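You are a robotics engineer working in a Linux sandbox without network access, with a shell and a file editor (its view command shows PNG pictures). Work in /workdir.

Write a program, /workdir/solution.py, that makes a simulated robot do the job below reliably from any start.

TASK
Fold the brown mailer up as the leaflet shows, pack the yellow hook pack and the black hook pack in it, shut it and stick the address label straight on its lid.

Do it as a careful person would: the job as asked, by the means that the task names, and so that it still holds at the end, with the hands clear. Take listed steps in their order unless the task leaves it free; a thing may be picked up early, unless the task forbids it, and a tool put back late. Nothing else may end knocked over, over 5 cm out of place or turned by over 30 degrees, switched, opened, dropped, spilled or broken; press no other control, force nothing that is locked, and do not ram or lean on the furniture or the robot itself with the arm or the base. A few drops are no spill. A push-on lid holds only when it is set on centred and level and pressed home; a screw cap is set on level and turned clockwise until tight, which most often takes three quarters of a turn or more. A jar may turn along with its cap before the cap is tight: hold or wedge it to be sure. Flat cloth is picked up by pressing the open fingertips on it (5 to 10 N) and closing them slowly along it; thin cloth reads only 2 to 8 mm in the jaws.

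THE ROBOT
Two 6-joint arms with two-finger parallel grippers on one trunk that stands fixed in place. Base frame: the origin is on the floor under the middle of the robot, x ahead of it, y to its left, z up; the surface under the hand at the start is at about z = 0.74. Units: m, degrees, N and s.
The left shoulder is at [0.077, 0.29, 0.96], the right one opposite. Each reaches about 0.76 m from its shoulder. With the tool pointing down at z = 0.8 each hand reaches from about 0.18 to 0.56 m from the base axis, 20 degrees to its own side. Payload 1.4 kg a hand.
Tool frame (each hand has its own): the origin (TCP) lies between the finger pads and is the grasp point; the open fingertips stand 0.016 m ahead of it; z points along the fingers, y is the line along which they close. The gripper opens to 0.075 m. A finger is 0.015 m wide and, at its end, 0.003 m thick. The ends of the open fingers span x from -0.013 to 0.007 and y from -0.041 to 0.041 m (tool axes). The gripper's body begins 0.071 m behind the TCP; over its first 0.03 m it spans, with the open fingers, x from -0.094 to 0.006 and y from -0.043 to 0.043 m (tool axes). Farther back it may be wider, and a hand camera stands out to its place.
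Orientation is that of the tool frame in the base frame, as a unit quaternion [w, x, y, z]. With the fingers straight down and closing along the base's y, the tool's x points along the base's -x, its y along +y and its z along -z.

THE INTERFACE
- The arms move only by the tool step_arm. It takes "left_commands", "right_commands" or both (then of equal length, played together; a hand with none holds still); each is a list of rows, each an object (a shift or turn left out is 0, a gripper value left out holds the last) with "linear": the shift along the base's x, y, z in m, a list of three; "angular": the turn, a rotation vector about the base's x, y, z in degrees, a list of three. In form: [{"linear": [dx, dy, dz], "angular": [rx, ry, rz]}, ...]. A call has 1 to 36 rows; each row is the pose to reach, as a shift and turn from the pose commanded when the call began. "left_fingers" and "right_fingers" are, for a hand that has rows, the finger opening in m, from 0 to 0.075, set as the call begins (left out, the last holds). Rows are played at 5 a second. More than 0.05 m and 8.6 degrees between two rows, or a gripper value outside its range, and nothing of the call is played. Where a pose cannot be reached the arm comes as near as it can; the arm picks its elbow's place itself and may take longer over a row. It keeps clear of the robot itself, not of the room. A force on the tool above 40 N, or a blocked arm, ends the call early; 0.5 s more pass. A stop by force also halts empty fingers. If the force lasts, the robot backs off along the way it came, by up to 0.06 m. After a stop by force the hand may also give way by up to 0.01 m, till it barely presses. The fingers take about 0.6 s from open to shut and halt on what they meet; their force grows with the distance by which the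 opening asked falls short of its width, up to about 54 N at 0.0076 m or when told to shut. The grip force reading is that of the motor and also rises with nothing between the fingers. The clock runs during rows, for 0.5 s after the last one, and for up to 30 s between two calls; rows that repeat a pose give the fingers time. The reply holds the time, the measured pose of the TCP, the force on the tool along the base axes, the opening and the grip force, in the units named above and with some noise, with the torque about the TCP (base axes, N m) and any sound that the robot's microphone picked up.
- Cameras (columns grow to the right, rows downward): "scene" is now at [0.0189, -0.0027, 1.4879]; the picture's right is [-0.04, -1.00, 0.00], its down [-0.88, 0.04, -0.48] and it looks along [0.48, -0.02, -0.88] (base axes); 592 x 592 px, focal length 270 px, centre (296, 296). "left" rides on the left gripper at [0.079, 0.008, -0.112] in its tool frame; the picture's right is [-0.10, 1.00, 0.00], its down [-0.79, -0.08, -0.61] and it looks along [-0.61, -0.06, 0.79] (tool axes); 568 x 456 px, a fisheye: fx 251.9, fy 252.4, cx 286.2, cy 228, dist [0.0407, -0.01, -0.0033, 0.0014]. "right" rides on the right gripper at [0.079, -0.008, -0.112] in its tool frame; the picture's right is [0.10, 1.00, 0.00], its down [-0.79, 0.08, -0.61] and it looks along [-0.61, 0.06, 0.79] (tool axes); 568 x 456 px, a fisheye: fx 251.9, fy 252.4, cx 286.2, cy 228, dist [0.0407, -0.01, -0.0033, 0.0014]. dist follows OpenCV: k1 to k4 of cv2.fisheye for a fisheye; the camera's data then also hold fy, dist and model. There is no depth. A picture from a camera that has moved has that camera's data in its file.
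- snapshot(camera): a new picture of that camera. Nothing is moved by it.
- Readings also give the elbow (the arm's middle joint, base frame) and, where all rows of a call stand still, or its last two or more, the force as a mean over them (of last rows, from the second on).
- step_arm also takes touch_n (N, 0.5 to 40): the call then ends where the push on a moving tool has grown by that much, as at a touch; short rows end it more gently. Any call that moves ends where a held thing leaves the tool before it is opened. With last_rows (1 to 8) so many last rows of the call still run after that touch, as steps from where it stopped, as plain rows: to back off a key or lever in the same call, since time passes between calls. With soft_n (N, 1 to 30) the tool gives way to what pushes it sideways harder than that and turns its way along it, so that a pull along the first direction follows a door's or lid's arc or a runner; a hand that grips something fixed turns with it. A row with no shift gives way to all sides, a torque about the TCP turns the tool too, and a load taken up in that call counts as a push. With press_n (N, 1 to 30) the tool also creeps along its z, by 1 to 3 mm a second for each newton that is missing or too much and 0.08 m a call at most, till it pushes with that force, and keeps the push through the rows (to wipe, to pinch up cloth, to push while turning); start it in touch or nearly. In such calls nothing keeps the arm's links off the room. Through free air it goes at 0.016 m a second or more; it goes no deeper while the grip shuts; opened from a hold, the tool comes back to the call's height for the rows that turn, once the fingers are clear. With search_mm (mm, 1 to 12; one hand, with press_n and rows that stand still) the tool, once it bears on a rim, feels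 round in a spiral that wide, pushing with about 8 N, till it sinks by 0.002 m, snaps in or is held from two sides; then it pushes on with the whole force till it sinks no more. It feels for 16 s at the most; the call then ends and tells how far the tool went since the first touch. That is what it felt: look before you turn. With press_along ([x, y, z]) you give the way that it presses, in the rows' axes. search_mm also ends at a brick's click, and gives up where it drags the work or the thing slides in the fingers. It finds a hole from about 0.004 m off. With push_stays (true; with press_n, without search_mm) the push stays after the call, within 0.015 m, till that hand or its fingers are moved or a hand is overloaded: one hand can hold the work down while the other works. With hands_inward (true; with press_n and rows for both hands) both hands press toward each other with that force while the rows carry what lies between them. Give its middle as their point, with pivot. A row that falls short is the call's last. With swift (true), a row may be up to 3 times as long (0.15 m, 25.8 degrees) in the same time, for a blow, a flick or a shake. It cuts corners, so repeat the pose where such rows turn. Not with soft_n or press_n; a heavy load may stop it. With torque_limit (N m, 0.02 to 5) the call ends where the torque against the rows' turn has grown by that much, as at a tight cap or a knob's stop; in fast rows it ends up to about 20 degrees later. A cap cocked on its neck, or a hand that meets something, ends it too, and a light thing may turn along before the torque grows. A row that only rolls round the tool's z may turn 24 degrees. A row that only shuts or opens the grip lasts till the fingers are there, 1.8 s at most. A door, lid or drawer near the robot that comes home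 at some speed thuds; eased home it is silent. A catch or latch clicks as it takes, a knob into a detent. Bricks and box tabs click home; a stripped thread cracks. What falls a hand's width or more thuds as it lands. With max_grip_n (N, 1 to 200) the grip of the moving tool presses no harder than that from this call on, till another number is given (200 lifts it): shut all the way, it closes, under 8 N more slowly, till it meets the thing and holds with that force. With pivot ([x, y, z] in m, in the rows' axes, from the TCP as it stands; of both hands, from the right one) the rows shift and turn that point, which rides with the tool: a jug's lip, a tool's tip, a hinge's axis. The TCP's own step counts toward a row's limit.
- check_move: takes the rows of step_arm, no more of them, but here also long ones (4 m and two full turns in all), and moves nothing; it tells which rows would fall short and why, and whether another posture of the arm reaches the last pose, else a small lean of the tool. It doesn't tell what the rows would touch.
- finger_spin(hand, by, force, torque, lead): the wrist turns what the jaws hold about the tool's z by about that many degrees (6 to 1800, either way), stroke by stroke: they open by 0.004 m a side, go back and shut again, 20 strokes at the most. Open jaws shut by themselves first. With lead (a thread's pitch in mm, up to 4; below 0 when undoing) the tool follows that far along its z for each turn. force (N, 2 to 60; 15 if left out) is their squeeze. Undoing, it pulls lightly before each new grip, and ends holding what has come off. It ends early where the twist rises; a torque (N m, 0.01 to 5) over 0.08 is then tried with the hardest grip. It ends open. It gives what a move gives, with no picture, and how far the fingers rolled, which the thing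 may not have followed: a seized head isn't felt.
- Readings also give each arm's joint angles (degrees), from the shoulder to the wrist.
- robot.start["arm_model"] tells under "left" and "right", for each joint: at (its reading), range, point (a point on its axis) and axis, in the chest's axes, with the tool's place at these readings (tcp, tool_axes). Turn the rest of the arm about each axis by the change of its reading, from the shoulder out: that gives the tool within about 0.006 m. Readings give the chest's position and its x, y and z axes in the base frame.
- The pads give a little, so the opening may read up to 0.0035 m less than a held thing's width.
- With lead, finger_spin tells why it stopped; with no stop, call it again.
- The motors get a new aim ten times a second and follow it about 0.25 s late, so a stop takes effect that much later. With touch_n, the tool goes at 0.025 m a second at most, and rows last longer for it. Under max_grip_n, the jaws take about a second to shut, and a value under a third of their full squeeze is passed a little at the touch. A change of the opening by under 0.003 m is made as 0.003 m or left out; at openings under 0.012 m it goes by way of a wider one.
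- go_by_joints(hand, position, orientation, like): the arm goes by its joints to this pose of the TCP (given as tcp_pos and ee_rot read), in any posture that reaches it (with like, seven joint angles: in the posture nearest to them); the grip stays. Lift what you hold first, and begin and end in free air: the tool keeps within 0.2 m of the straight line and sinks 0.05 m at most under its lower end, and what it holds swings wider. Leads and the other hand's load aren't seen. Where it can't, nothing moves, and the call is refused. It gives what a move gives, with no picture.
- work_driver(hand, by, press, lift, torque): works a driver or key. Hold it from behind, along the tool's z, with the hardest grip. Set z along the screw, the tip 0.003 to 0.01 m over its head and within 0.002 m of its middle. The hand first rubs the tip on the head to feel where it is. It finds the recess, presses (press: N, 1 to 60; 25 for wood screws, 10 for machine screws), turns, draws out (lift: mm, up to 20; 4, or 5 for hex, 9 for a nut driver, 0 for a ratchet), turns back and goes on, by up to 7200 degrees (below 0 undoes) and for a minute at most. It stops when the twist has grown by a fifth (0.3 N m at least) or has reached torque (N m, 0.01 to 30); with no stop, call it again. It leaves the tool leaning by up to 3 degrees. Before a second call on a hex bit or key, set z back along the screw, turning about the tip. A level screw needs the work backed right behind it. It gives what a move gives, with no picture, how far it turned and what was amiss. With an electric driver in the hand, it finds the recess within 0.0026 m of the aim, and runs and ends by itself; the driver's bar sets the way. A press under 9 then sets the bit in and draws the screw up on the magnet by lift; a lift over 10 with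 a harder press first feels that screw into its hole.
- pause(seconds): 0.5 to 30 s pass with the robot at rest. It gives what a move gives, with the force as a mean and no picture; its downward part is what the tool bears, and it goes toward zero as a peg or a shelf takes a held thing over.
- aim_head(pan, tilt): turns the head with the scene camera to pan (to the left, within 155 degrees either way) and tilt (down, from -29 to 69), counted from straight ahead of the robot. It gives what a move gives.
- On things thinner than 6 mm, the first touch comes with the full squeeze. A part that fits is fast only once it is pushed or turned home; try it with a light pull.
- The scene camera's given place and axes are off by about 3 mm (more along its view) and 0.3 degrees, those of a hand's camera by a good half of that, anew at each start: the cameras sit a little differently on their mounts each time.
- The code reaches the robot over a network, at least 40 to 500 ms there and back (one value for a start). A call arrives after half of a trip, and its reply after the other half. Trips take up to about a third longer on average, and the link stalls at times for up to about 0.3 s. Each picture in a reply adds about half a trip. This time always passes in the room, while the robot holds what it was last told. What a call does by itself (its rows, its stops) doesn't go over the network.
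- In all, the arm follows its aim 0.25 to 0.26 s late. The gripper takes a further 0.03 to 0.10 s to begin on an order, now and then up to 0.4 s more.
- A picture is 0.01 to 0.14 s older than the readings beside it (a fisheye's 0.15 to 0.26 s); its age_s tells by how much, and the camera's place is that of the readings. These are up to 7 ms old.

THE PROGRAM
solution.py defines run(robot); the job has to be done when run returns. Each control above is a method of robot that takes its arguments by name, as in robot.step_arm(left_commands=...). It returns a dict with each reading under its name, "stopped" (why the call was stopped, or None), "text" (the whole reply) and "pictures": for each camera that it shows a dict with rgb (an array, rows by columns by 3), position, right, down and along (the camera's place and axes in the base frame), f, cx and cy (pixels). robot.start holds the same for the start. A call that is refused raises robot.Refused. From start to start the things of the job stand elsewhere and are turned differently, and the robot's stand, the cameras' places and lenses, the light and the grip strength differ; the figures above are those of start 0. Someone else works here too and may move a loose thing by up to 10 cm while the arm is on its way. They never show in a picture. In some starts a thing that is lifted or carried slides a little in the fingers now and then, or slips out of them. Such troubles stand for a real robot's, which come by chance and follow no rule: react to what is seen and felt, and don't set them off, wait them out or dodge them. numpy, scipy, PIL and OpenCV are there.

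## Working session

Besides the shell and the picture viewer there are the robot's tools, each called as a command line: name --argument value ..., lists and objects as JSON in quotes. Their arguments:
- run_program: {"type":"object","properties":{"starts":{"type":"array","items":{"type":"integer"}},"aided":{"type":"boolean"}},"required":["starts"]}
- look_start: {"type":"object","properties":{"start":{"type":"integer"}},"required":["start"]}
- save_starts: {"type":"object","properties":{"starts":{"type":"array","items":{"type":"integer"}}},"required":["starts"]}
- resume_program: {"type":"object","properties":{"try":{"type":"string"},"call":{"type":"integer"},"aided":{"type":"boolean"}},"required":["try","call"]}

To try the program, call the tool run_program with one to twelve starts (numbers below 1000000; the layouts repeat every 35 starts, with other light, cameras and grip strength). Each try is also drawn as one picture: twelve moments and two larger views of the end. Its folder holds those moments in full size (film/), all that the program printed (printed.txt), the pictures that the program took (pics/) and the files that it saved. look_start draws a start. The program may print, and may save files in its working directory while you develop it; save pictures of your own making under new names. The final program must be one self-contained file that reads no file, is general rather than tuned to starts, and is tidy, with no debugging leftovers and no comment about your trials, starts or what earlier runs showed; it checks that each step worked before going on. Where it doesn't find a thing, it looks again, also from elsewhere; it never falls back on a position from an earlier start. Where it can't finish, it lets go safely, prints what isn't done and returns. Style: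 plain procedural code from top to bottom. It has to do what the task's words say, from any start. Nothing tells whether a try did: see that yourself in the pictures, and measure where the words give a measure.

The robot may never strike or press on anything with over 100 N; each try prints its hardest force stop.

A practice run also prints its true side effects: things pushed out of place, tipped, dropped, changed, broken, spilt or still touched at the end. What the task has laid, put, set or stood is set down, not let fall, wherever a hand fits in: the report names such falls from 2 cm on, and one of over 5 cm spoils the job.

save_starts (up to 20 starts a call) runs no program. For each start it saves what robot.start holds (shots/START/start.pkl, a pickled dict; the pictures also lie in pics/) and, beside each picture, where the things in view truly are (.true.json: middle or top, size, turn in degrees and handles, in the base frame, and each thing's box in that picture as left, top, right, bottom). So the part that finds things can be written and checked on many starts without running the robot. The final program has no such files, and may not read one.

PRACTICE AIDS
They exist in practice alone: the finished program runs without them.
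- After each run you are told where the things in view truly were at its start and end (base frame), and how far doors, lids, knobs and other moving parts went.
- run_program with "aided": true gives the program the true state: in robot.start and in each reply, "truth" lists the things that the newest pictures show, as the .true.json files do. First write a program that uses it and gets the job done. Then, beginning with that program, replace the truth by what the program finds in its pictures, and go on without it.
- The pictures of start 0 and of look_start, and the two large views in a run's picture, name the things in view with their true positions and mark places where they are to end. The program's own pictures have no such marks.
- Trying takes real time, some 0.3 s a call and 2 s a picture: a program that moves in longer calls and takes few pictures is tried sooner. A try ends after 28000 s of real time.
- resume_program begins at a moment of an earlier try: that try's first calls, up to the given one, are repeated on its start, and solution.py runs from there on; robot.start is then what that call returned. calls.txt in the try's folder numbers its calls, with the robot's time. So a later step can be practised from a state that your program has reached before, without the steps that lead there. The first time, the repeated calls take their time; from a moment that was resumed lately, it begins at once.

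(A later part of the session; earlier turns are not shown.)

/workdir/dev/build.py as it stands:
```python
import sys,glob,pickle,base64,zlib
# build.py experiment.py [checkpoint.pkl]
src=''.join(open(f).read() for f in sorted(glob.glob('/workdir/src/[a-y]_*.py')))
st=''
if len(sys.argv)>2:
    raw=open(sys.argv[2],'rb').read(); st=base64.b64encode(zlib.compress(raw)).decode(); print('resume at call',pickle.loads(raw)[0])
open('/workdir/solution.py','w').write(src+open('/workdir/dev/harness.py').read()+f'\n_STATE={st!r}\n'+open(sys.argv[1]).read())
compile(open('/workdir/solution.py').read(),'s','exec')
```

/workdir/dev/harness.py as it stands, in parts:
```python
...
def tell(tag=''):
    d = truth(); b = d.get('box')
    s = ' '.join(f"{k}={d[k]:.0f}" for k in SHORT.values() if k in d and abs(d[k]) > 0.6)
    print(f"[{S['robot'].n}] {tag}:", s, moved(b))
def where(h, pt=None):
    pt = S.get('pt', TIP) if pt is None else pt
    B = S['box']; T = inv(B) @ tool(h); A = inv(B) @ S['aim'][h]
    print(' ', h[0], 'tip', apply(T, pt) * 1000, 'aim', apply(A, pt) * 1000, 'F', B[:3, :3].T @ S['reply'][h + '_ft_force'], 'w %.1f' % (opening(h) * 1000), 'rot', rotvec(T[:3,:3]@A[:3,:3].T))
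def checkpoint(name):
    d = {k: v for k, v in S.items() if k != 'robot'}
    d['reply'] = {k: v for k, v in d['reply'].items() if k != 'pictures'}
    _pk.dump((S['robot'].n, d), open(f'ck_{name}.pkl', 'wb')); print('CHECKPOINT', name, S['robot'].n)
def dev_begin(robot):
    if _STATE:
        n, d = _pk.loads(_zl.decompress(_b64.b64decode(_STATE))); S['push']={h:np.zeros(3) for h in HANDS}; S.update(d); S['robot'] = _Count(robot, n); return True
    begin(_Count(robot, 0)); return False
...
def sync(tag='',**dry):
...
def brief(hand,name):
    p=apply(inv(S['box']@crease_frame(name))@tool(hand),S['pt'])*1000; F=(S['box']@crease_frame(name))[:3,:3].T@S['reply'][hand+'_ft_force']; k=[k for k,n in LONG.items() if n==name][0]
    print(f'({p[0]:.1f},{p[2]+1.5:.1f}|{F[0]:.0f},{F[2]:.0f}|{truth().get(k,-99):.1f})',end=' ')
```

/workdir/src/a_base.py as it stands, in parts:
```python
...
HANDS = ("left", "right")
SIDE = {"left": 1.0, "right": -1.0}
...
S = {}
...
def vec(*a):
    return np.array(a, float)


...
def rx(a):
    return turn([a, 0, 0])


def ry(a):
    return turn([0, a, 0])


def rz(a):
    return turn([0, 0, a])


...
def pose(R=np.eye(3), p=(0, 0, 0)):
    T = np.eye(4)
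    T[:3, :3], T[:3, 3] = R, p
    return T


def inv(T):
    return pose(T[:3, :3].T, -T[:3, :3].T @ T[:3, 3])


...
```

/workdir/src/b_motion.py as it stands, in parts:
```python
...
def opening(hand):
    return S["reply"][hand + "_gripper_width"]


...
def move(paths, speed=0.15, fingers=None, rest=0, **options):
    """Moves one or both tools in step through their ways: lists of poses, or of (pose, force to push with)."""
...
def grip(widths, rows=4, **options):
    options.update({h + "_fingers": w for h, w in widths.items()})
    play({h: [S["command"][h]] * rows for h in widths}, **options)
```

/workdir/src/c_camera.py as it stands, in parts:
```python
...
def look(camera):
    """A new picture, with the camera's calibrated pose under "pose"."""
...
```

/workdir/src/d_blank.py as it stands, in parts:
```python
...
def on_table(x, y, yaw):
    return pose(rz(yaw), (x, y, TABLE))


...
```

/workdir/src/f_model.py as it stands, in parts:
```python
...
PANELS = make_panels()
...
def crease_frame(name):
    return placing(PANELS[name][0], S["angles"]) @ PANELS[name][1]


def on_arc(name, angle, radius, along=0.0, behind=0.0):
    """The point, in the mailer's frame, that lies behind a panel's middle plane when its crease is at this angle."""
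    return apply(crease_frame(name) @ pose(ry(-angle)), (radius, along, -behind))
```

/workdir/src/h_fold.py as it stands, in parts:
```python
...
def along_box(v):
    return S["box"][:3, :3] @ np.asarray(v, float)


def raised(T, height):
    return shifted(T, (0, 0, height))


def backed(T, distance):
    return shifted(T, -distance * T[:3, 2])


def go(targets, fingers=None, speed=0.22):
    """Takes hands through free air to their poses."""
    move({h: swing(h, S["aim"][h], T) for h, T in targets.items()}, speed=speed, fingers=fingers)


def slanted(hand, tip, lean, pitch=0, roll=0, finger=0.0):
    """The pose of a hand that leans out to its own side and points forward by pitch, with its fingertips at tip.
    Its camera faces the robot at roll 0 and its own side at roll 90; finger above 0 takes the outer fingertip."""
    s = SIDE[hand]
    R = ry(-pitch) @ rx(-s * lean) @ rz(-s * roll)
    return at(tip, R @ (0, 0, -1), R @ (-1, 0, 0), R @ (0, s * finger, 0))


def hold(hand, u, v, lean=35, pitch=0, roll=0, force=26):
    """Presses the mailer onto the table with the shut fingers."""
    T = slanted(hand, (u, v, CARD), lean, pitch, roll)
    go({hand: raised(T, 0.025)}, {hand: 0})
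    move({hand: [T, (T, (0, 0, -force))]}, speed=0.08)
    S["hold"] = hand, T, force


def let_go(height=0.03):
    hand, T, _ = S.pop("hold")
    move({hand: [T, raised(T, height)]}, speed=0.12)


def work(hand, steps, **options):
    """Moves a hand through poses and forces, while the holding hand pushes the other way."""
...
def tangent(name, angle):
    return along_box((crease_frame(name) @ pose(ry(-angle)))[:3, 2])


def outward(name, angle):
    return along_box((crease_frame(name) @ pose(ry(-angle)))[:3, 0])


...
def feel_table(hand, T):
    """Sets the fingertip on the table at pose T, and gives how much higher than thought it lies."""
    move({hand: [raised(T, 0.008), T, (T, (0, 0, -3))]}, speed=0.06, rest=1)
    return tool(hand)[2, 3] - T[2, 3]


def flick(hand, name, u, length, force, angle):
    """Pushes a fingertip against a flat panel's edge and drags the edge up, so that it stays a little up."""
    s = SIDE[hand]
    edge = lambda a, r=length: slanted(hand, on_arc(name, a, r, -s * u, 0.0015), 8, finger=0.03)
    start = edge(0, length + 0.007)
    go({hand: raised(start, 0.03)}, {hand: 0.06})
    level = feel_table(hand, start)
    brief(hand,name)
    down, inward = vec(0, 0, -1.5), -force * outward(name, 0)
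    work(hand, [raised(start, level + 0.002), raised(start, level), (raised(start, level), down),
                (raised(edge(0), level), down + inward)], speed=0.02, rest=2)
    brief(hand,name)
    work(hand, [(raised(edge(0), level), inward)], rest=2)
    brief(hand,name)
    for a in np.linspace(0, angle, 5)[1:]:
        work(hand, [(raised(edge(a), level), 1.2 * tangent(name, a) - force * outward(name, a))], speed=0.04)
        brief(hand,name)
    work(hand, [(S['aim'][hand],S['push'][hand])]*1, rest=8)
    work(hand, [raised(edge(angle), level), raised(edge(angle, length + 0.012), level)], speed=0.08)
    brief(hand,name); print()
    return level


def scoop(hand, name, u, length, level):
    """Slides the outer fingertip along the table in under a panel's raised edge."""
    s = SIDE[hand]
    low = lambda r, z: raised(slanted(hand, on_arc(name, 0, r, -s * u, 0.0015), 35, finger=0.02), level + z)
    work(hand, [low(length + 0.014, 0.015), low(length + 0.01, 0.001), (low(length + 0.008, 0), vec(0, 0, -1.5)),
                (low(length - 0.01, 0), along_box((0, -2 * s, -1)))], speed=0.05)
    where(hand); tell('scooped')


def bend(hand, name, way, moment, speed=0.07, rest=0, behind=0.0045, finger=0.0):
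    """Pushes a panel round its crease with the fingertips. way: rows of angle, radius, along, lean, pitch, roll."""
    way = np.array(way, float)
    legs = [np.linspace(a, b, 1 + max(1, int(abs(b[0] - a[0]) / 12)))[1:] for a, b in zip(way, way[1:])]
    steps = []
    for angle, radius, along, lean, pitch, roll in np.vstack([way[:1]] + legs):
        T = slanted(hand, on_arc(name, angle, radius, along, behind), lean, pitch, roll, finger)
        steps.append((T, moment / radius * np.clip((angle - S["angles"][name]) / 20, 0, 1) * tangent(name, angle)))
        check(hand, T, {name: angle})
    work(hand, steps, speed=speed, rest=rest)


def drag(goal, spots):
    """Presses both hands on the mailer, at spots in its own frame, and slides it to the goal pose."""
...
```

resume_program --try "008_start0" --call 35 --aided true

```text
start 0: the program ran to its end; ended at 219 s after 89 calls; force stops 0; side effects: none; picture: runs/035_start0/film.png
truly, at the start (base frame, m): brown mailer middle [0.391, 0.018, 0.741], turned -100.0 degrees; hook pack middle [0.32, 0.259, 0.749], turned -74.0 degrees; brown mailer inside top [0.395, 0.017, 0.743], turned -100.0 degrees; hook pack middle [0.467, 0.33, 0.749], turned 12.0 degrees; address label middle [0.5, -0.372, 0.815], turned -109.0 degrees; brown mailer right front ear middle [0.287, -0.075, 0.741], turned to -0.0 degrees (shut 90.0, open 0.0); brown mailer right outer wall middle [0.37, -0.099, 0.741], turned to -0.0 degrees (shut 90.0, open 0.0); brown mailer right wall top middle [0.364, -0.133, 0.741], turned to 0.0 degrees (shut 90.0, open 0.0); brown mailer right inner wall middle [0.358, -0.165, 0.741], turned to 0.0 degrees (shut 90.0, open 0.0); brown mailer front wall middle [0.306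, 0.033, 0.741], turned to 0.0 degrees (shut 90.0, open 0.0); brown mailer right back ear middle [0.456, -0.106, 0.741], turned to 0.0 degrees (shut 90.0, open 0.0); brown mailer left front ear middle [0.327, 0.141, 0.741], turned to -0.0 degrees (shut 90.0, open 0.0); brown mailer back wall middle [0.477, 0.002, 0.741], turned to -0.0 degrees (shut 90.0, open 0.0); brown mailer left outer wall middle [0.413, 0.135, 0.741], turned to -0.0 degrees (shut 90.0, open 0.0); brown mailer left wall top middle [0.419, 0.168, 0.741], turned to 0.0 degrees (shut 90.0, open 0.0); brown mailer left inner wall middle [0.425, 0.201, 0.741], turned to 0.0 degrees (shut 90.0, open 0.0)
truly, at the end (base frame, m): brown mailer middle [0.392, 0.022, 0.741], turned -101.0 degrees; hook pack middle [0.32, 0.259, 0.749], turned -74.0 degrees; brown mailer inside top [0.396, 0.022, 0.743], turned -101.0 degrees; hook pack middle [0.467, 0.33, 0.749], turned 12.0 degrees; address label middle [0.5, -0.372, 0.815], turned -109.0 degrees; brown mailer right outer wall middle [0.37, -0.095, 0.742], turned to 0.5 degrees (shut 90.0, open 0.0); brown mailer left outer wall middle [0.414, 0.139, 0.742], turned to 0.7 degrees (shut 90.0, open 0.0); brown mailer right wall top middle [0.364, -0.128, 0.742], turned to -0.5 degrees (shut 90.0, open 0.0); brown mailer left wall top middle [0.42, 0.173, 0.742], turned to -0.7 degrees (shut 90.0, open 0.0); brown mailer left front ear middle [0.328, 0.146, 0.746], turned to 9.7 degrees (shut 90.0, open 0.0); brown mailer right back ear middle [0.456, -0.101, 0.744], turned to 5.8 degrees (shut 90.0, open 0.0); brown mailer left inner wall middle [0.426, 0.205, 0.742], turned to -0.7 degrees (shut 90.0, open 0.0); brown mailer right inner wall middle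 [0.358, -0.161, 0.742], turned to -0.5 degrees (shut 90.0, open 0.0); brown mailer right front ear middle [0.288, -0.069, 0.746], turned to 10.8 degrees (shut 90.0, open 0.0); brown mailer left back ear middle [0.496, 0.115, 0.745], turned to 8.2 degrees (shut 90.0, open 0.0); brown mailer back wall middle [0.478, 0.006, 0.741], turned to -0.0 degrees (shut 90.0, open 0.0)
truly, parts that move: brown mailer right front ear turns from 90 (shut) to 0 (open) degrees: -0 at the start, -0 to 28.6 on the way, 10.8 at the end; brown mailer right outer wall turns from 90 (shut) to 0 (open) degrees: -0 at the start, -0 to 10.7 on the way, 0.5 at the end; brown mailer right wall top turns from 90 (shut) to 0 (open) degrees: 0 at the start, -0.6 to 10.9 on the way, -0.5 at the end; brown mailer right inner wall turns from 90 (shut) to 0 (open) degrees: 0 at the start, -0.6 to 10.2 on the way, -0.5 at the end; brown mailer front wall turns from 90 (shut) to 0 (open) degrees: 0 at the start, 0 to 0 on the way, 0 at the end; brown mailer right back ear turns from 90 (shut) to 0 (open) degrees: 0 at the start, 0 to 25.4 on the way, 5.8 at the end; brown mailer left front ear turns from 90 (shut) to 0 (open) degrees: -0 at the start, -0 to 27.1 on the way, 9.7 at the end; brown mailer back wall turns from 90 (shut) to 0 (open) degrees: -0 at the start, -0 to -0 on the way, -0 at the end
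[36] :  | box [0.391, 0.018, 0.741] -10.0 t0
right front ear
(59.5,2.0|-1,9|0.0) (51.8,2.9|7,2|-0.0) (51.6,2.9|8,2|-0.0) (50.9,10.4|3,-2|7.4) (50.0,17.3|5,-2|14.9) (47.5,24.8|4,-2|23.6) (45.5,28.6|5,-3|28.3) (57.4,36.8|-3,-1|10.8) 
[50] : rfe=11 | box [0.391, 0.018, 0.742] -10.0 t0
right back ear
(60.3,1.3|0,6|0.0) (50.9,2.2|7,3|0.0) (50.7,2.6|5,2|0.0) (50.6,4.8|2,-3|1.2) (49.8,12.1|5,-2|9.7) (48.2,19.5|2,-3|17.9) (46.2,25.5|4,-1|25.1) (55.9,34.9|0,-1|8.8) 
[63] flat:  | box [0.391, 0.018, 0.741] -10.0 t0
[64] rel: rbe=6 
[66] : rbe=6 
right outer
(136.6,1.4|1,6|0.0) (126.1,2.1|6,2|0.0) (125.9,2.2|6,3|0.0) (125.5,14.7|4,-4|3.4) (123.4,26.9|7,1|5.7) (120.4,37.2|5,-1|7.6) (116.2,48.0|4,-1|10.7) (130.2,53.1|-2,-1|0.6) 
[80] : rfe=11 rbe=6 | box [0.39, 0.018, 0.742] -10.0 t0
left front ear
(61.7,-2.8|-0,4|0.0) (51.4,-2.4|5,3|0.0) (51.5,-2.3|5,2|0.1) (51.8,3.8|3,-3|5.3) (50.6,10.6|4,-2|12.9) (49.0,16.9|6,-1|20.0) (46.4,22.2|5,-1|26.9) (55.7,31.4|-1,-3|9.7) 
[95] : lfe=10 rfe=11 rbe=6 | box [0.391, 0.021, 0.742] -11.0 t0
left back ear
(61.1,-5.3|1,4|0.0) (47.8,-4.6|6,3|-0.0) (48.0,-4.3|5,2|-0.0) (48.5,-0.1|5,-1|3.1) (47.2,8.3|5,-2|11.9) (45.9,14.0|5,-1|18.9) (44.1,18.5|6,-0|24.2) (55.6,28.2|-1,-1|8.2) 
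[109] : lbe=8 rbe=6 | box [0.392, 0.022, 0.742] -11.0 t0
left outer
(135.9,-5.2|-1,3|0.0) (122.3,-4.9|4,4|0.0) (122.2,-4.7|6,3|0.0) (122.5,6.8|5,-1|3.0) (120.8,18.2|5,-2|5.2) (117.3,31.2|4,-0|7.3) (97.3,41.8|0,-2|0.7) (130.6,44.5|-0,-3|0.7) 
[123] : lfe=10 rfe=11 lbe=8 rbe=6 lo=1 lt=-1 li=-1 | box [0.392, 0.022, 0.741] -11.0 t0
```

```bash
cd /workdir && python3 - <<'E'
s=open('src/h_fold.py').read()
s=s.replace('''def slanted(hand, tip, lean, pitch=0, roll=0, finger=0.0):''','''def slanted(hand, tip, lean, pitch=0, roll=0, yaw=0, finger=0.0):''')
s=s.replace('R = ry(-pitch) @ rx(-s * lean) @ rz(-s * roll)','R = rz(-s * yaw) @ ry(-pitch) @ rx(-s * lean) @ rz(-s * roll)')
s=s.replace('for angle, radius, along, lean, pitch, roll in np','for angle, radius, along, *attitude in np').replace('behind), lean, pitch, roll, finger)','behind), *attitude, finger=finger)')
a=s.index('def flick('); b=s.index('def scoop(')
s=s[:a]+'''def flick(hand, name, u):
    """Pushes a fingertip against a flat ear's edge and drags the edge up, so that it stays a little up."""
    edge = lambda a, r=0.053: slanted(hand, on_arc(name, a, r, -SIDE[hand] * u, 0.0015), 8, finger=0.03)
    go({hand: raised(edge(0, 0.06), 0.03)}, {hand: 0.06})
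    level = feel_table(hand, edge(0, 0.06))
    start, down, inward = raised(edge(0, 0.06), level), vec(0, 0, -1.5), -5 * outward(name, 0)
    work(hand, [raised(start, 0.002), start, (start, down), (raised(edge(0), level), down + inward)], speed=0.02, rest=2)
    work(hand, [(raised(edge(0), level), inward)], rest=2)
    work(hand, [(raised(edge(a), level), 1.2 * tangent(name, a) - 5 * outward(name, a)) for a in (8, 16, 24, 32)],
         speed=0.03, rest=8)
    brief(hand,name)
    work(hand, [raised(edge(32), level), raised(edge(32, 0.065), level)], speed=0.08)
    return level


'''+s[b:]
a=s.index('def scoop('); b=s.index('def bend(')
s=s[:a]+s[b:]
s+='''

def lift_by_ear(hand):
    """Gets under a front ear, pinches it and lifts the front wall by it. Tells whether the ear was caught."""
    s, name = SIDE[hand], hand + " front ear"
    level = flick(hand, name, -0.08)
    under = lambda a, r, u, lean, w: raised(slanted(hand, on_arc(name, a, r, s * u, 0.0015), lean, finger=w / 2), level)
    work(hand, [raised(under(0, 0.066, 0.085, 25, 0.03), 0.015)], fingers={hand: 0.03})
    work(hand, [raised(under(0, r, 0.085, 30, 0.03), 0.0015) for r in (0.064, 0.045)], speed=0.04)
    brief(hand,name)
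    work(hand, [under(20, 0.04, 0.088, 38, 0.03), under(35, 0.032, 0.094, 42, 0.03), under(48, 0.026, 0.097, 42, 0.018)], speed=0.05)
    pinch = under(48, 0.026, 0.097, 42, 0.003)
    work(hand, [pinch], fingers={hand: 0}, rest=3)
    brief(hand,name)
    caught = opening(hand) > 0.001
    if caught:
        crease = S["box"] @ crease_frame("front")
        turned = lambda a: crease @ pose(ry(-a)) @ inv(crease) @ pinch
        work(hand, [(turned(a), vec(0, 0, 2.5)) for a in (5, 15, 30, 40)], speed=0.05, rest=8)
        work(hand, [turned(20)])
    work(hand, [S["aim"][hand]], fingers={hand: 0.02}, rest=2)
    work(hand, [backed(S["aim"][hand], 0.06)])
    return caught


def take_front_wall(hand):
    """Pinches the standing front wall from above."""
    angle = S["angles"]["front"]
    T = slanted(hand, on_arc("front", angle, 0.032, -0.03 * SIDE[hand]), 30, 90 - angle, 90)
    go({hand: backed(T, 0.055)}, {hand: 0.035})
    move({hand: T}, speed=0.1)
    grip({hand: 0})
    return T
'''
open('src/h_fold.py','w').write(s)
E
cat > dev/x5.py <<'E'
def run(robot):
    dev_begin(robot); robot=S['robot']; S['angles']={n:0. for n in PANELS}
    hand,holder='right','left'; s=SIDE[hand]
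    move({hand:S['aim'][hand]}); sync()
    goal=on_table(0.39,0.0,6)
    drag(goal,{h:(0,SIDE[h]*0.13) for h in HANDS})
    if globals().get('DRY'): S['box']=goal
    sync('dragged')
    hold(holder,-0.035,-s*0.02,40)
    print(lift_by_ear(hand)); let_go(); sync('ear',F=16,rfe=25)
    hold(holder,0.03,-s*0.02,40)
    al=-s*0.03; a0=S['angles']['front']
    def P(a,out=0):
        T=slanted(hand,on_arc('front',a,0.061,al,0.0015)-[0.005+out,0,0],25,20,90)
        return backed(T,-0.011)
    go({hand:raised(P(a0,0.012),0.04)},{hand:0}); 
    push=lambda a:(P(a),along_box(4*ry(-min(30,90-a))[:,0]))
    work(hand,[P(a0,0.012),P(a0,0.002),push(a0+2),push(40)],speed=0.06); where(hand); tell(40)
    work(hand,[push(55),push(70)],speed=0.06); where(hand); tell(70)
    bend(hand,'front',[(85,0.049,al,25,20,90),(120,0.048,al,30,10,90)],0.2); where(hand); tell(120)
    bend(hand,'front',[(120,0.048,al,30,10,90),(145,0.048,al,30,5,90)],0.2,rest=20); where(hand); tell(145); look(hand)
    bend(hand,'front',[(145,0.048,al,30,5,90),(70,0.05,al,30,20,90)],0.0); work(hand,[raised(S['aim'][hand],0.06)])
    let_go(0.09); sync('rel',F=85); look(hand)
    checkpoint('a')
E
python3 dev/build.py dev/x5.py runs/008_start0/ck_cal.pkl && python3 dev/dry.py
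```

```text
resume at call 35
dry ok
```

resume_program --try "008_start0" --call 35 --aided true

```text
start 0: the program ran to its end; ended at 143 s after 32 calls; force stops 0; side effects: none; picture: runs/036_start0/film.png
truly, at the start (base frame, m): brown mailer middle [0.391, 0.018, 0.741], turned -100.0 degrees; hook pack middle [0.32, 0.259, 0.749], turned -74.0 degrees; brown mailer inside top [0.395, 0.017, 0.743], turned -100.0 degrees; hook pack middle [0.467, 0.33, 0.749], turned 12.0 degrees; address label middle [0.5, -0.372, 0.815], turned -109.0 degrees; brown mailer right front ear middle [0.287, -0.075, 0.741], turned to -0.0 degrees (shut 90.0, open 0.0); brown mailer right outer wall middle [0.37, -0.099, 0.741], turned to -0.0 degrees (shut 90.0, open 0.0); brown mailer right wall top middle [0.364, -0.133, 0.741], turned to 0.0 degrees (shut 90.0, open 0.0); brown mailer right inner wall middle [0.358, -0.165, 0.741], turned to 0.0 degrees (shut 90.0, open 0.0); brown mailer front wall middle [0.306, 0.033, 0.741], turned to 0.0 degrees (shut 90.0, open 0.0); brown mailer right back ear middle [0.456, -0.106, 0.741], turned to 0.0 degrees (shut 90.0, open 0.0); brown mailer left front ear middle [0.327, 0.141, 0.741], turned to -0.0 degrees (shut 90.0, open 0.0); brown mailer back wall middle [0.477, 0.002, 0.741], turned to -0.0 degrees (shut 90.0, open 0.0); brown mailer left outer wall middle [0.413, 0.135, 0.741], turned to -0.0 degrees (shut 90.0, open 0.0); brown mailer left wall top middle [0.419, 0.168, 0.741], turned to 0.0 degrees (shut 90.0, open 0.0); brown mailer left inner wall middle [0.425, 0.201, 0.741], turned to 0.0 degrees (shut 90.0, open 0.0)
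truly, at the end (base frame, m): brown mailer middle [0.388, 0.007, 0.742], turned -93.0 degrees; hook pack middle [0.32, 0.259, 0.749], turned -74.0 degrees; brown mailer inside top [0.392, 0.007, 0.743], turned -93.0 degrees; hook pack middle [0.467, 0.33, 0.749], turned 12.0 degrees; address label middle [0.5, -0.372, 0.815], turned -109.0 degrees; brown mailer front wall middle [0.317, 0.011, 0.767], turned to 59.2 degrees (shut 90.0, open 0.0); brown mailer right front ear middle [0.319, -0.098, 0.771], turned to 21.1 degrees (shut 90.0, open 0.0); brown mailer back wall middle [0.475, 0.002, 0.742], turned to -0.0 degrees (shut 90.0, open 0.0); brown mailer left outer wall middle [0.395, 0.126, 0.742], turned to 0.9 degrees (shut 90.0, open 0.0); brown mailer left back ear middle [0.48, 0.112, 0.742], turned to 1.0 degrees (shut 90.0, open 0.0); brown mailer left front ear middle [0.323, 0.121, 0.767], turned to 0.0 degrees (shut 90.0, open 0.0); brown mailer left wall top middle [0.396, 0.16, 0.742], turned to 0.1 degrees (shut 90.0, open 0.0); brown mailer right outer wall middle [0.382, -0.112, 0.742], turned to 0.0 degrees (shut 90.0, open 0.0); brown mailer lid middle [0.561, -0.002, 0.741], turned to 0.0 degrees (shut 90.0, open 0.0); brown mailer left inner wall middle [0.398, 0.193, 0.743], turned to -0.0 degrees (shut 90.0, open 0.0); brown mailer right back ear middle [0.468, -0.107, 0.742], turned to 0.0 degrees (shut 90.0, open 0.0)
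truly, parts that move: brown mailer right front ear turns from 90 (shut) to 0 (open) degrees: -0 at the start, -0 to 48.7 on the way, 21.1 at the end; brown mailer right outer wall turns from 90 (shut) to 0 (open) degrees: -0 at the start, -3.7 to -0 on the way, 0 at the end; brown mailer right wall top turns from 90 (shut) to 0 (open) degrees: 0 at the start, 0 to 3.1 on the way, 1.3 at the end; brown mailer right inner wall turns from 90 (shut) to 0 (open) degrees: 0 at the start, 0 to 0 on the way, -0 at the end; brown mailer front wall turns from 90 (shut) to 0 (open) degrees: 0 at the start, 0 to 104.3 on the way, 59.2 at the end; brown mailer right back ear turns from 90 (shut) to 0 (open) degrees: 0 at the start, 0 to 0 on the way, 0 at the end; brown mailer left front ear turns from 90 (shut) to 0 (open) degrees: -0 at the start, -0 to -0 on the way, 0 at the end; brown mailer back wall turns from 90 (shut) to 0 (open) degrees: -0 at the start, -0 to -0 on the way, -0 at the end
[36] :  | box [0.391, 0.018, 0.741] -10.0 t0
[38] dragged:  | box [0.389, 0.007, 0.742] -3.0 t0
(46.1,27.7|5,-0|27.9) (49.0,2.6|3,3|10.4) (20.5,19.4|-1,2|48.6) True
[55] ear: F=19 rfe=25 | box [0.388, 0.007, 0.742] -3.0 t0
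  r tip [-102.2  -23.7   33.1] aim [-105.8  -25.4   30.2] F [-2.5 -1.7 -3.8] w 0.0 rot [ 0.4 -1.  -0.2]
[59] 40: F=40 rfe=25 | box [0.388, 0.007, 0.741] -3.0 t0
  r tip [-76.4 -24.   52.1] aim [-80.4 -25.4  48.9] F [-2.8  0.1 -3.5] w 0.0 rot [ 0.5 -0.8 -0.3]
[60] 70: F=70 rfe=25 
  r tip [-52.2 -27.9  43.3] aim [-36.4 -30.   45.3] F [-7.9  0.2  1.5] w 0.0 rot [0.2 2.6 1.4]
[61] 120: F=96 rfe=25 
  r tip [-46.2 -26.3  40.3] aim [-19.8 -30.   32.7] F [-10.1  -1.3  11.1] w 0.0 rot [0.9 5.4 1.5]
[62] 145: F=104 rfe=22 lbe=1 lo=1 ro=-4 rt=3 | box [0.388, 0.007, 0.743] -3.0 t1
[66] rel: F=59 rfe=21 lbe=1 lo=1 | box [0.388, 0.007, 0.742] -3.0 t0
CHECKPOINT a 67
```

```bash
cd /workdir; ls; ls src dev; wc -l src/*.py dev/*.py; ls runs | tail -5
```

```text
dev
pics
runs
shots
solution.py
src
start0
dev:
build.py
cal0.pkl
cal7.pkl
cam.py
col.py
col2.py
dry.py
errmodel.py
fitcal.py
fric.py
harness.py
k0.py
k1.py
lib.py
m.png
m0.png
m1.png
m2.png
plans.py
show.py
spheres.pkl
stiff.py
t_blank.py
tab.py
x1.py
x2.py
x3.py
x4.py
x5.py
x5_walls.py
x6.py
x_cal.py

src:
a_base.py
b_motion.py
c_camera.py
d_blank.py
e_setup.py
f_model.py
h_fold.py
  115 src/a_base.py
  162 src/b_motion.py
   46 src/c_camera.py
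  119 src/d_blank.py
   29 src/e_setup.py
   50 src/f_model.py
  155 src/h_fold.py
    8 dev/build.py
   37 dev/cam.py
   32 dev/col.py
   31 dev/col2.py
   71 dev/dry.py
   26 dev/errmodel.py
   55 dev/fitcal.py
   13 dev/fric.py
   62 dev/harness.py
   25 dev/k0.py
   12 dev/k1.py
   14 dev/lib.py
   13 dev/plans.py
   19 dev/show.py
   16 dev/stiff.py
    7 dev/t_blank.py
   15 dev/tab.py
   24 dev/x1.py
   32 dev/x2.py
   16 dev/x3.py
   21 dev/x4.py
   24 dev/x5.py
   49 dev/x5_walls.py
   14 dev/x6.py
   35 dev/x_cal.py
 1347 total
032_start0
033_start0
034_start0
035_start0
036_start0
```

```bash
cd /workdir; cat src/a_base.py src/b_motion.py src/c_camera.py
```

```text
import cv2
import numpy as np
from scipy.optimize import least_squares
from scipy.spatial.transform import Rotation

HANDS = ("left", "right")
SIDE = {"left": 1.0, "right": -1.0}
TABLE = 0.74
S = {}


class Failed(Exception):
    """A step that could not be done."""


# ---------------------------------------------------------------- poses

def vec(*a):
    return np.array(a, float)


def unit(v):
    return np.asarray(v, float) / np.linalg.norm(v)


def turn(rotvec_deg):
    return Rotation.from_rotvec(np.asarray(rotvec_deg, float), degrees=True).as_matrix()


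def rx(a):
    return turn([a, 0, 0])


def ry(a):
    return turn([0, a, 0])


def rz(a):
    return turn([0, 0, a])


def rotvec(R):
    return Rotation.from_matrix(R).as_rotvec(degrees=True)


def pose(R=np.eye(3), p=(0, 0, 0)):
    T = np.eye(4)
    T[:3, :3], T[:3, 3] = R, p
    return T


def inv(T):
    return pose(T[:3, :3].T, -T[:3, :3].T @ T[:3, 3])


def apply(T, points):
    return np.asarray(points, float) @ T[:3, :3].T + T[:3, 3]


def shifted(T, d):
    return pose(T[:3, :3], T[:3, 3] + d)


def between(A, B, f):
    return pose(turn(f * rotvec(B[:3, :3] @ A[:3, :3].T)) @ A[:3, :3], A[:3, 3] + f * (B[:3, 3] - A[:3, 3]))


DOWN = ry(180)

# ---------------------------------------------------------------- the arms' geometry

LIMITS = np.array([[-148, 173], [-88, 118], [2, 175], [-88, 88], [2, 178], [-118, 118]], float)
UPPER, FORE, FORE_BEND = 0.264, np.hypot(0.245, 0.06), np.degrees(np.arctan2(0.06, 0.245))
WRIST = 0.074
WRIST_TO_TCP = vec(0.044, 0, 0.1663)


def arm_frames(hand, q):
    """Frames of the upper arm, forearm, wrist link, wrist centre and tool at the joint angles q."""
    s = SIDE[hand]
    shoulder = pose(rz(-s * q[0]), (0.06, 0.3 * s, 0.96)) @ pose(ry(q[1]), (0.02, 0, 0))
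    elbow = shoulder @ pose(ry(q[2] - 90), (0, 0, UPPER))
    link = elbow @ pose(ry(q[3] - 90), (0.245, 0, 0.06))
    wrist = link @ pose(rx(s * (q[4] - 90)), (0, 0, -WRIST))
    tool = wrist @ pose(rz(s * q[5]) @ DOWN) @ pose(p=WRIST_TO_TCP)
    return shoulder, elbow, link, wrist, tool


def joints_for(hand, T):
    """Joint angles for a tool pose, and how far (degrees) they keep from their limits; below 0: out of reach."""
    s = SIDE[hand]
    centre = T[:3, 3] - T[:3, :3] @ WRIST_TO_TCP - vec(0.06, 0.3 * s, 0.96)
    heading = np.degrees(np.arctan2(centre[1], centre[0]))
    R = rz(-heading) @ T[:3, :3] @ DOWN.T
    pitch = np.degrees(np.arctan2(R[0, 2], R[2, 2]))
    lean = np.degrees(np.arcsin(np.clip(-R[1, 2], -1, 1)))
    roll = np.degrees(np.arctan2(R[1, 0], R[1, 1]))
    x = np.hypot(centre[0], centre[1]) - 0.02 + WRIST * np.sin(np.radians(pitch))
    z = centre[2] + WRIST * np.cos(np.radians(pitch))
    cosine = (x * x + z * z - UPPER ** 2 - FORE ** 2) / (2 * UPPER * FORE)
    bend = np.arccos(np.clip(cosine, -1, 1))
    q2 = np.degrees(np.arctan2(x, z) - np.arctan2(FORE * np.sin(bend), UPPER + FORE * np.cos(bend)))
    q3 = np.degrees(bend) + FORE_BEND
    q = vec(-s * heading, q2, q3, pitch + 180 - q2 - q3, 90 + s * lean, s * roll)
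    margin = min(np.min(q - LIMITS[:, 0]), np.min(LIMITS[:, 1] - q), np.degrees(bend) - 12 - 100 * max(0, cosine - 1))
    return q, margin


def read_pose(reply, hand):
    return pose(Rotation.from_quat(np.roll(reply[hand + "_ee_rot"], -1)).as_matrix(), reply[hand + "_tcp_pos"])


def read_joints(reply, hand):
    return np.delete(np.array(reply[hand + "_joint angles"], float), 2)


# ---------------------------------------------------------------- moving

FRICTION = vec(0.2, 0.68, 0.38, 0.33, 0.34, 0.36)
STIFFNESS = np.radians([80, 80, 80, 10, 10, 10])
TIP = vec(0.0015, 0, 0.016)


def small(x):
    return pose(turn(x[:3]), np.asarray(x[3:6]) / 1000)


def true_pose(hand, q, error=None):
    """Where the tool really is at the read joint angles q, by the arm's calibration."""
    x = S["error"][hand] if error is None else error
    foot = pose(p=(0.06, 0.3 * SIDE[hand], 0.96))
    sag = np.zeros(6)
    frames = arm_frames(hand, q)
    weight = np.cross(frames[3][:3, 2], [0, 0, 1])
    sag[3], sag[4] = x[18] * weight @ frames[2][:3, 1], x[19] * SIDE[hand] * weight @ frames[2][:3, 0]
    return foot @ small(x[6:12]) @ inv(foot) @ arm_frames(hand, q + x[:6] + sag)[4] @ small(x[12:18])


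def motor_joints(hand, T):
    """The joint readings at which the tool really is at T, and their margin to the limits."""
    M = T
    for _ in range(5):
        q, margin = joints_for(hand, M)
        now = true_pose(hand, q)
        M = arm_frames(hand, q)[4]
        M = pose(T[:3, :3] @ now[:3, :3].T @ M[:3, :3], M[:3, 3] + T[:3, 3] - now[:3, 3])
    return joints_for(hand, M)


def wind_up(hand, q, force):
    """How far (degrees) the soft joints must be aimed past q for the fingertips to push with this force."""
    if not np.any(force):
        return np.zeros(6)
    tips = [apply(arm_frames(hand, q + step)[4], TIP) for step in np.vstack([np.zeros(6), 0.01 * np.eye(6)])]
    return (tips[1:] - tips[0]) @ force / np.radians(0.01) / STIFFNESS


def tool(hand):
    return true_pose(hand, joints_for(hand, read_pose(S["reply"], hand))[0])


def opening(hand):
    return S["reply"][hand + "_gripper_width"]


def begin(robot):
    S.update(robot=robot, reply=robot.start, error={h: np.zeros(20) for h in HANDS})
    S["command"] = {h: read_pose(robot.start, h) for h in HANDS}
    S["aim"] = dict(S["command"])
    S["lag"] = {h: np.zeros(6) for h in HANDS}
    S["push"] = {h: np.zeros(3) for h in HANDS}
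    S["mount"] = {h: inv(S["command"][h]) @ camera_pose(robot.start["pictures"][h]) for h in HANDS}


def play(commands, **options):
    """Sends motor poses, row by row, and keeps track of what is commanded."""
    for hand, poses in commands.items():
        C = S["command"][hand]
        options[hand + "_commands"] = [{"linear": (T[:3, 3] - C[:3, 3]).tolist(),
                                        "angular": rotvec(T[:3, :3] @ C[:3, :3].T).tolist()} for T in poses]
    reply = S["reply"] = S["robot"].step_arm(**options)
    for hand, poses in commands.items():
        S["command"][hand] = poses[-1]
        if reply["stopped"] or hand + " hand out of reach" in reply["text"]:
            S["command"][hand] = read_pose(reply, hand)
            S["aim"][hand] = tool(hand)
            S["lag"][hand], S["push"][hand] = np.zeros(6), np.zeros(3)
    return reply["stopped"]


def move(paths, speed=0.15, fingers=None, rest=0, **options):
    """Moves one or both tools in step through their ways: lists of poses, or of (pose, force to push with)."""
    ways = {}
    for hand, path in paths.items():
        steps = [step if isinstance(step, tuple) else (step, np.zeros(3)) for step in (path if isinstance(path, list) else [path])]
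        ways[hand] = [(S["aim"][hand], S["push"][hand])] + [(T, np.asarray(force, float)) for T, force in steps]
    legs = max(len(way) for way in ways.values())
    ways = {h: way + [way[-1]] * (legs - len(way)) for h, way in ways.items()}
    spin = min(36, 15 + 200 * speed)
    times = [0]
    for i in range(legs - 1):
        times.append(times[-1] + 1e-4 + max(max(
            np.linalg.norm(way[i + 1][0][:3, 3] - way[i][0][:3, 3]) / speed,
            np.linalg.norm(rotvec(way[i + 1][0][:3, :3] @ way[i][0][:3, :3].T)) / spin,
            np.linalg.norm((way[i + 1][1] - way[i][1]) * [3, 3, 1]) / 20) for way in ways.values()))
    marks = [0]
    for b in times[1:]:
        if b - marks[-1] >= 0.15 or b == times[-1]:
            marks += list(np.linspace(marks[-1], b, 1 + int(np.ceil((b - marks[-1]) / 0.2)))[1:])
    rows = {h: [] for h in ways}
    for hand, way in ways.items():
        before = motor_joints(hand, way[0][0])[0]
        for f in np.interp(marks[1:], times, range(legs)):
            i = min(int(f), legs - 2)
            (A, a), (B, b) = way[i:i + 2]
            q, margin = motor_joints(hand, between(A, B, f - i))
            if margin < -8:
                raise Failed(f"the {hand} arm cannot reach its pose")
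            S["lag"][hand] = np.clip(S["lag"][hand] + 4 * (q - before), -FRICTION, FRICTION)
            before = q
            q = q + S["lag"][hand] + wind_up(hand, q, a + (f - i) * (b - a))
            rows[hand].append(arm_frames(hand, np.clip(q, LIMITS[:, 0] + 1, LIMITS[:, 1] - 1))[4])
        rows[hand] += [rows[hand][-1]] * rest
        S["aim"][hand], S["push"][hand] = way[-1]
    rows = thin_out(rows)
    options.update({h + "_fingers": w for h, w in (fingers or {}).items()})
    for i in range(0, len(next(iter(rows.values()))), 36):
        stopped = play({h: r[i:i + 36] for h, r in rows.items()}, **options)
        if stopped:
            return stopped
    return None


def swing(hand, A, B):
    """A way from pose A to pose B through free air that the joints can follow: a list of poses."""
    straight = [between(A, B, f) for f in np.linspace(0, 1, 9)[1:]]
    a, b = motor_joints(hand, A)[0], motor_joints(hand, B)[0]
    if all(motor_joints(hand, T)[1] > 0 for T in straight[:-1]) and abs(a[5] - b[5]) < 150:
        return straight
    way = [true_pose(hand, a + f * (b - a)) for f in np.linspace(0, 1, 9)[1:-1]]
    return [shifted(T, [0, 0, max(0, U[2, 3] - T[2, 3])]) for T, U in zip(way, straight)] + [B]


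def thin_out(rows):
    """Puts in rows where a step would be longer than the robot takes."""
    out = {h: [S["command"][h]] for h in rows}
    for i in range(len(next(iter(rows.values())))):
        n = 1 + int(max(max(np.linalg.norm(r[i][:3, 3] - out[h][-1][:3, 3]) / 0.048,
                            np.linalg.norm(rotvec(r[i][:3, :3] @ out[h][-1][:3, :3].T)) / 8.4) for h, r in rows.items()))
        for h, r in rows.items():
            out[h] += [between(out[h][-1], r[i], k / n) for k in range(1, n + 1)]
    return {h: r[1:] for h, r in out.items()}


def settle(*hands, within=0.001):
    """Takes out what friction has left between aim and place."""
    for _ in range(2):
        rows = {}
        for hand in hands:
            if np.linalg.norm(tool(hand)[:3, 3] - S["aim"][hand][:3, 3]) > within:
                aim = motor_joints(hand, S["aim"][hand])[0]
                now = joints_for(hand, read_pose(S["reply"], hand))[0]
                lead = joints_for(hand, S["command"][hand])[0] - now
                off = aim - now
                lead = np.where(np.abs(off) < 0.08, lead, np.where(lead * off > 0, lead, 0.7 * FRICTION * np.sign(off)))
                S["lag"][hand] = np.clip(lead, -1.6 * FRICTION, 1.6 * FRICTION)
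                q = np.clip(aim + S["lag"][hand], LIMITS[:, 0] + 1, LIMITS[:, 1] - 1)
                rows[hand] = [arm_frames(hand, q)[4]] * 2
        if not rows:
            return
        play(thin_out(rows))


def grip(widths, rows=4, **options):
    options.update({h + "_fingers": w for h, w in widths.items()})
    play({h: [S["command"][h]] * rows for h in widths}, **options)


# ---------------------------------------------------------------- cameras

def camera_pose(picture):
    u, _, vt = np.linalg.svd(np.stack([picture["right"], picture["down"], picture["along"]], 1))
    return pose(u @ vt, picture["position"])


def look(camera):
    """A new picture, with the camera's calibrated pose under "pose"."""
    picture = dict(S["robot"].snapshot(camera=camera)["pictures"][camera])
    picture["camera"] = camera
    if camera == "scene":
        picture["pose"] = camera_pose(picture) @ S.get("head error", np.eye(4))
    else:
        picture["joints"] = joints_for(camera, camera_pose(picture) @ inv(S["mount"][camera]))[0]
        picture["pose"] = true_pose(camera, picture["joints"]) @ S["mount"][camera]
    picture["smooth"] = cv2.GaussianBlur(picture["rgb"].astype(np.float32), (0, 0), 0.7)
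    return picture


def project(picture, points, camera=None):
    c = apply(inv(picture["pose"] if camera is None else camera), points)
    if "dist" not in picture:
        return c[..., :2] / np.maximum(c[..., 2:], 1e-3) * picture["f"] + [picture["cx"], picture["cy"]]
    r = np.hypot(c[..., 0], c[..., 1]) + 1e-12
    angle = np.arctan2(r, c[..., 2])
    scale = angle * np.polyval(list(picture["dist"][::-1]) + [1], angle * angle) / r
    return c[..., :2] * scale[..., None] * [picture["f"], picture["fy"]] + [picture["cx"], picture["cy"]]


def sample(image, uv):
    uv = np.asarray(uv, np.float32)
    return cv2.remap(image, uv[..., 0], uv[..., 1], cv2.INTER_LINEAR)


def redness(rgb):
    """Above 0 on card, well below 0 on the table top, about 0 on the robot."""
    return (rgb[..., 0] - rgb[..., 1]) / (rgb.sum(-1) + 30)


def plan_view(picture, frame, xs, ys):
    """The picture as seen square onto the plane z = 0 of a frame; rows run along xs, columns along ys."""
    grid = np.stack(np.broadcast_arrays(xs[:, None], ys[None, :], 0.0), -1)
    return sample(picture["smooth"], project(picture, apply(frame, grid)))
```

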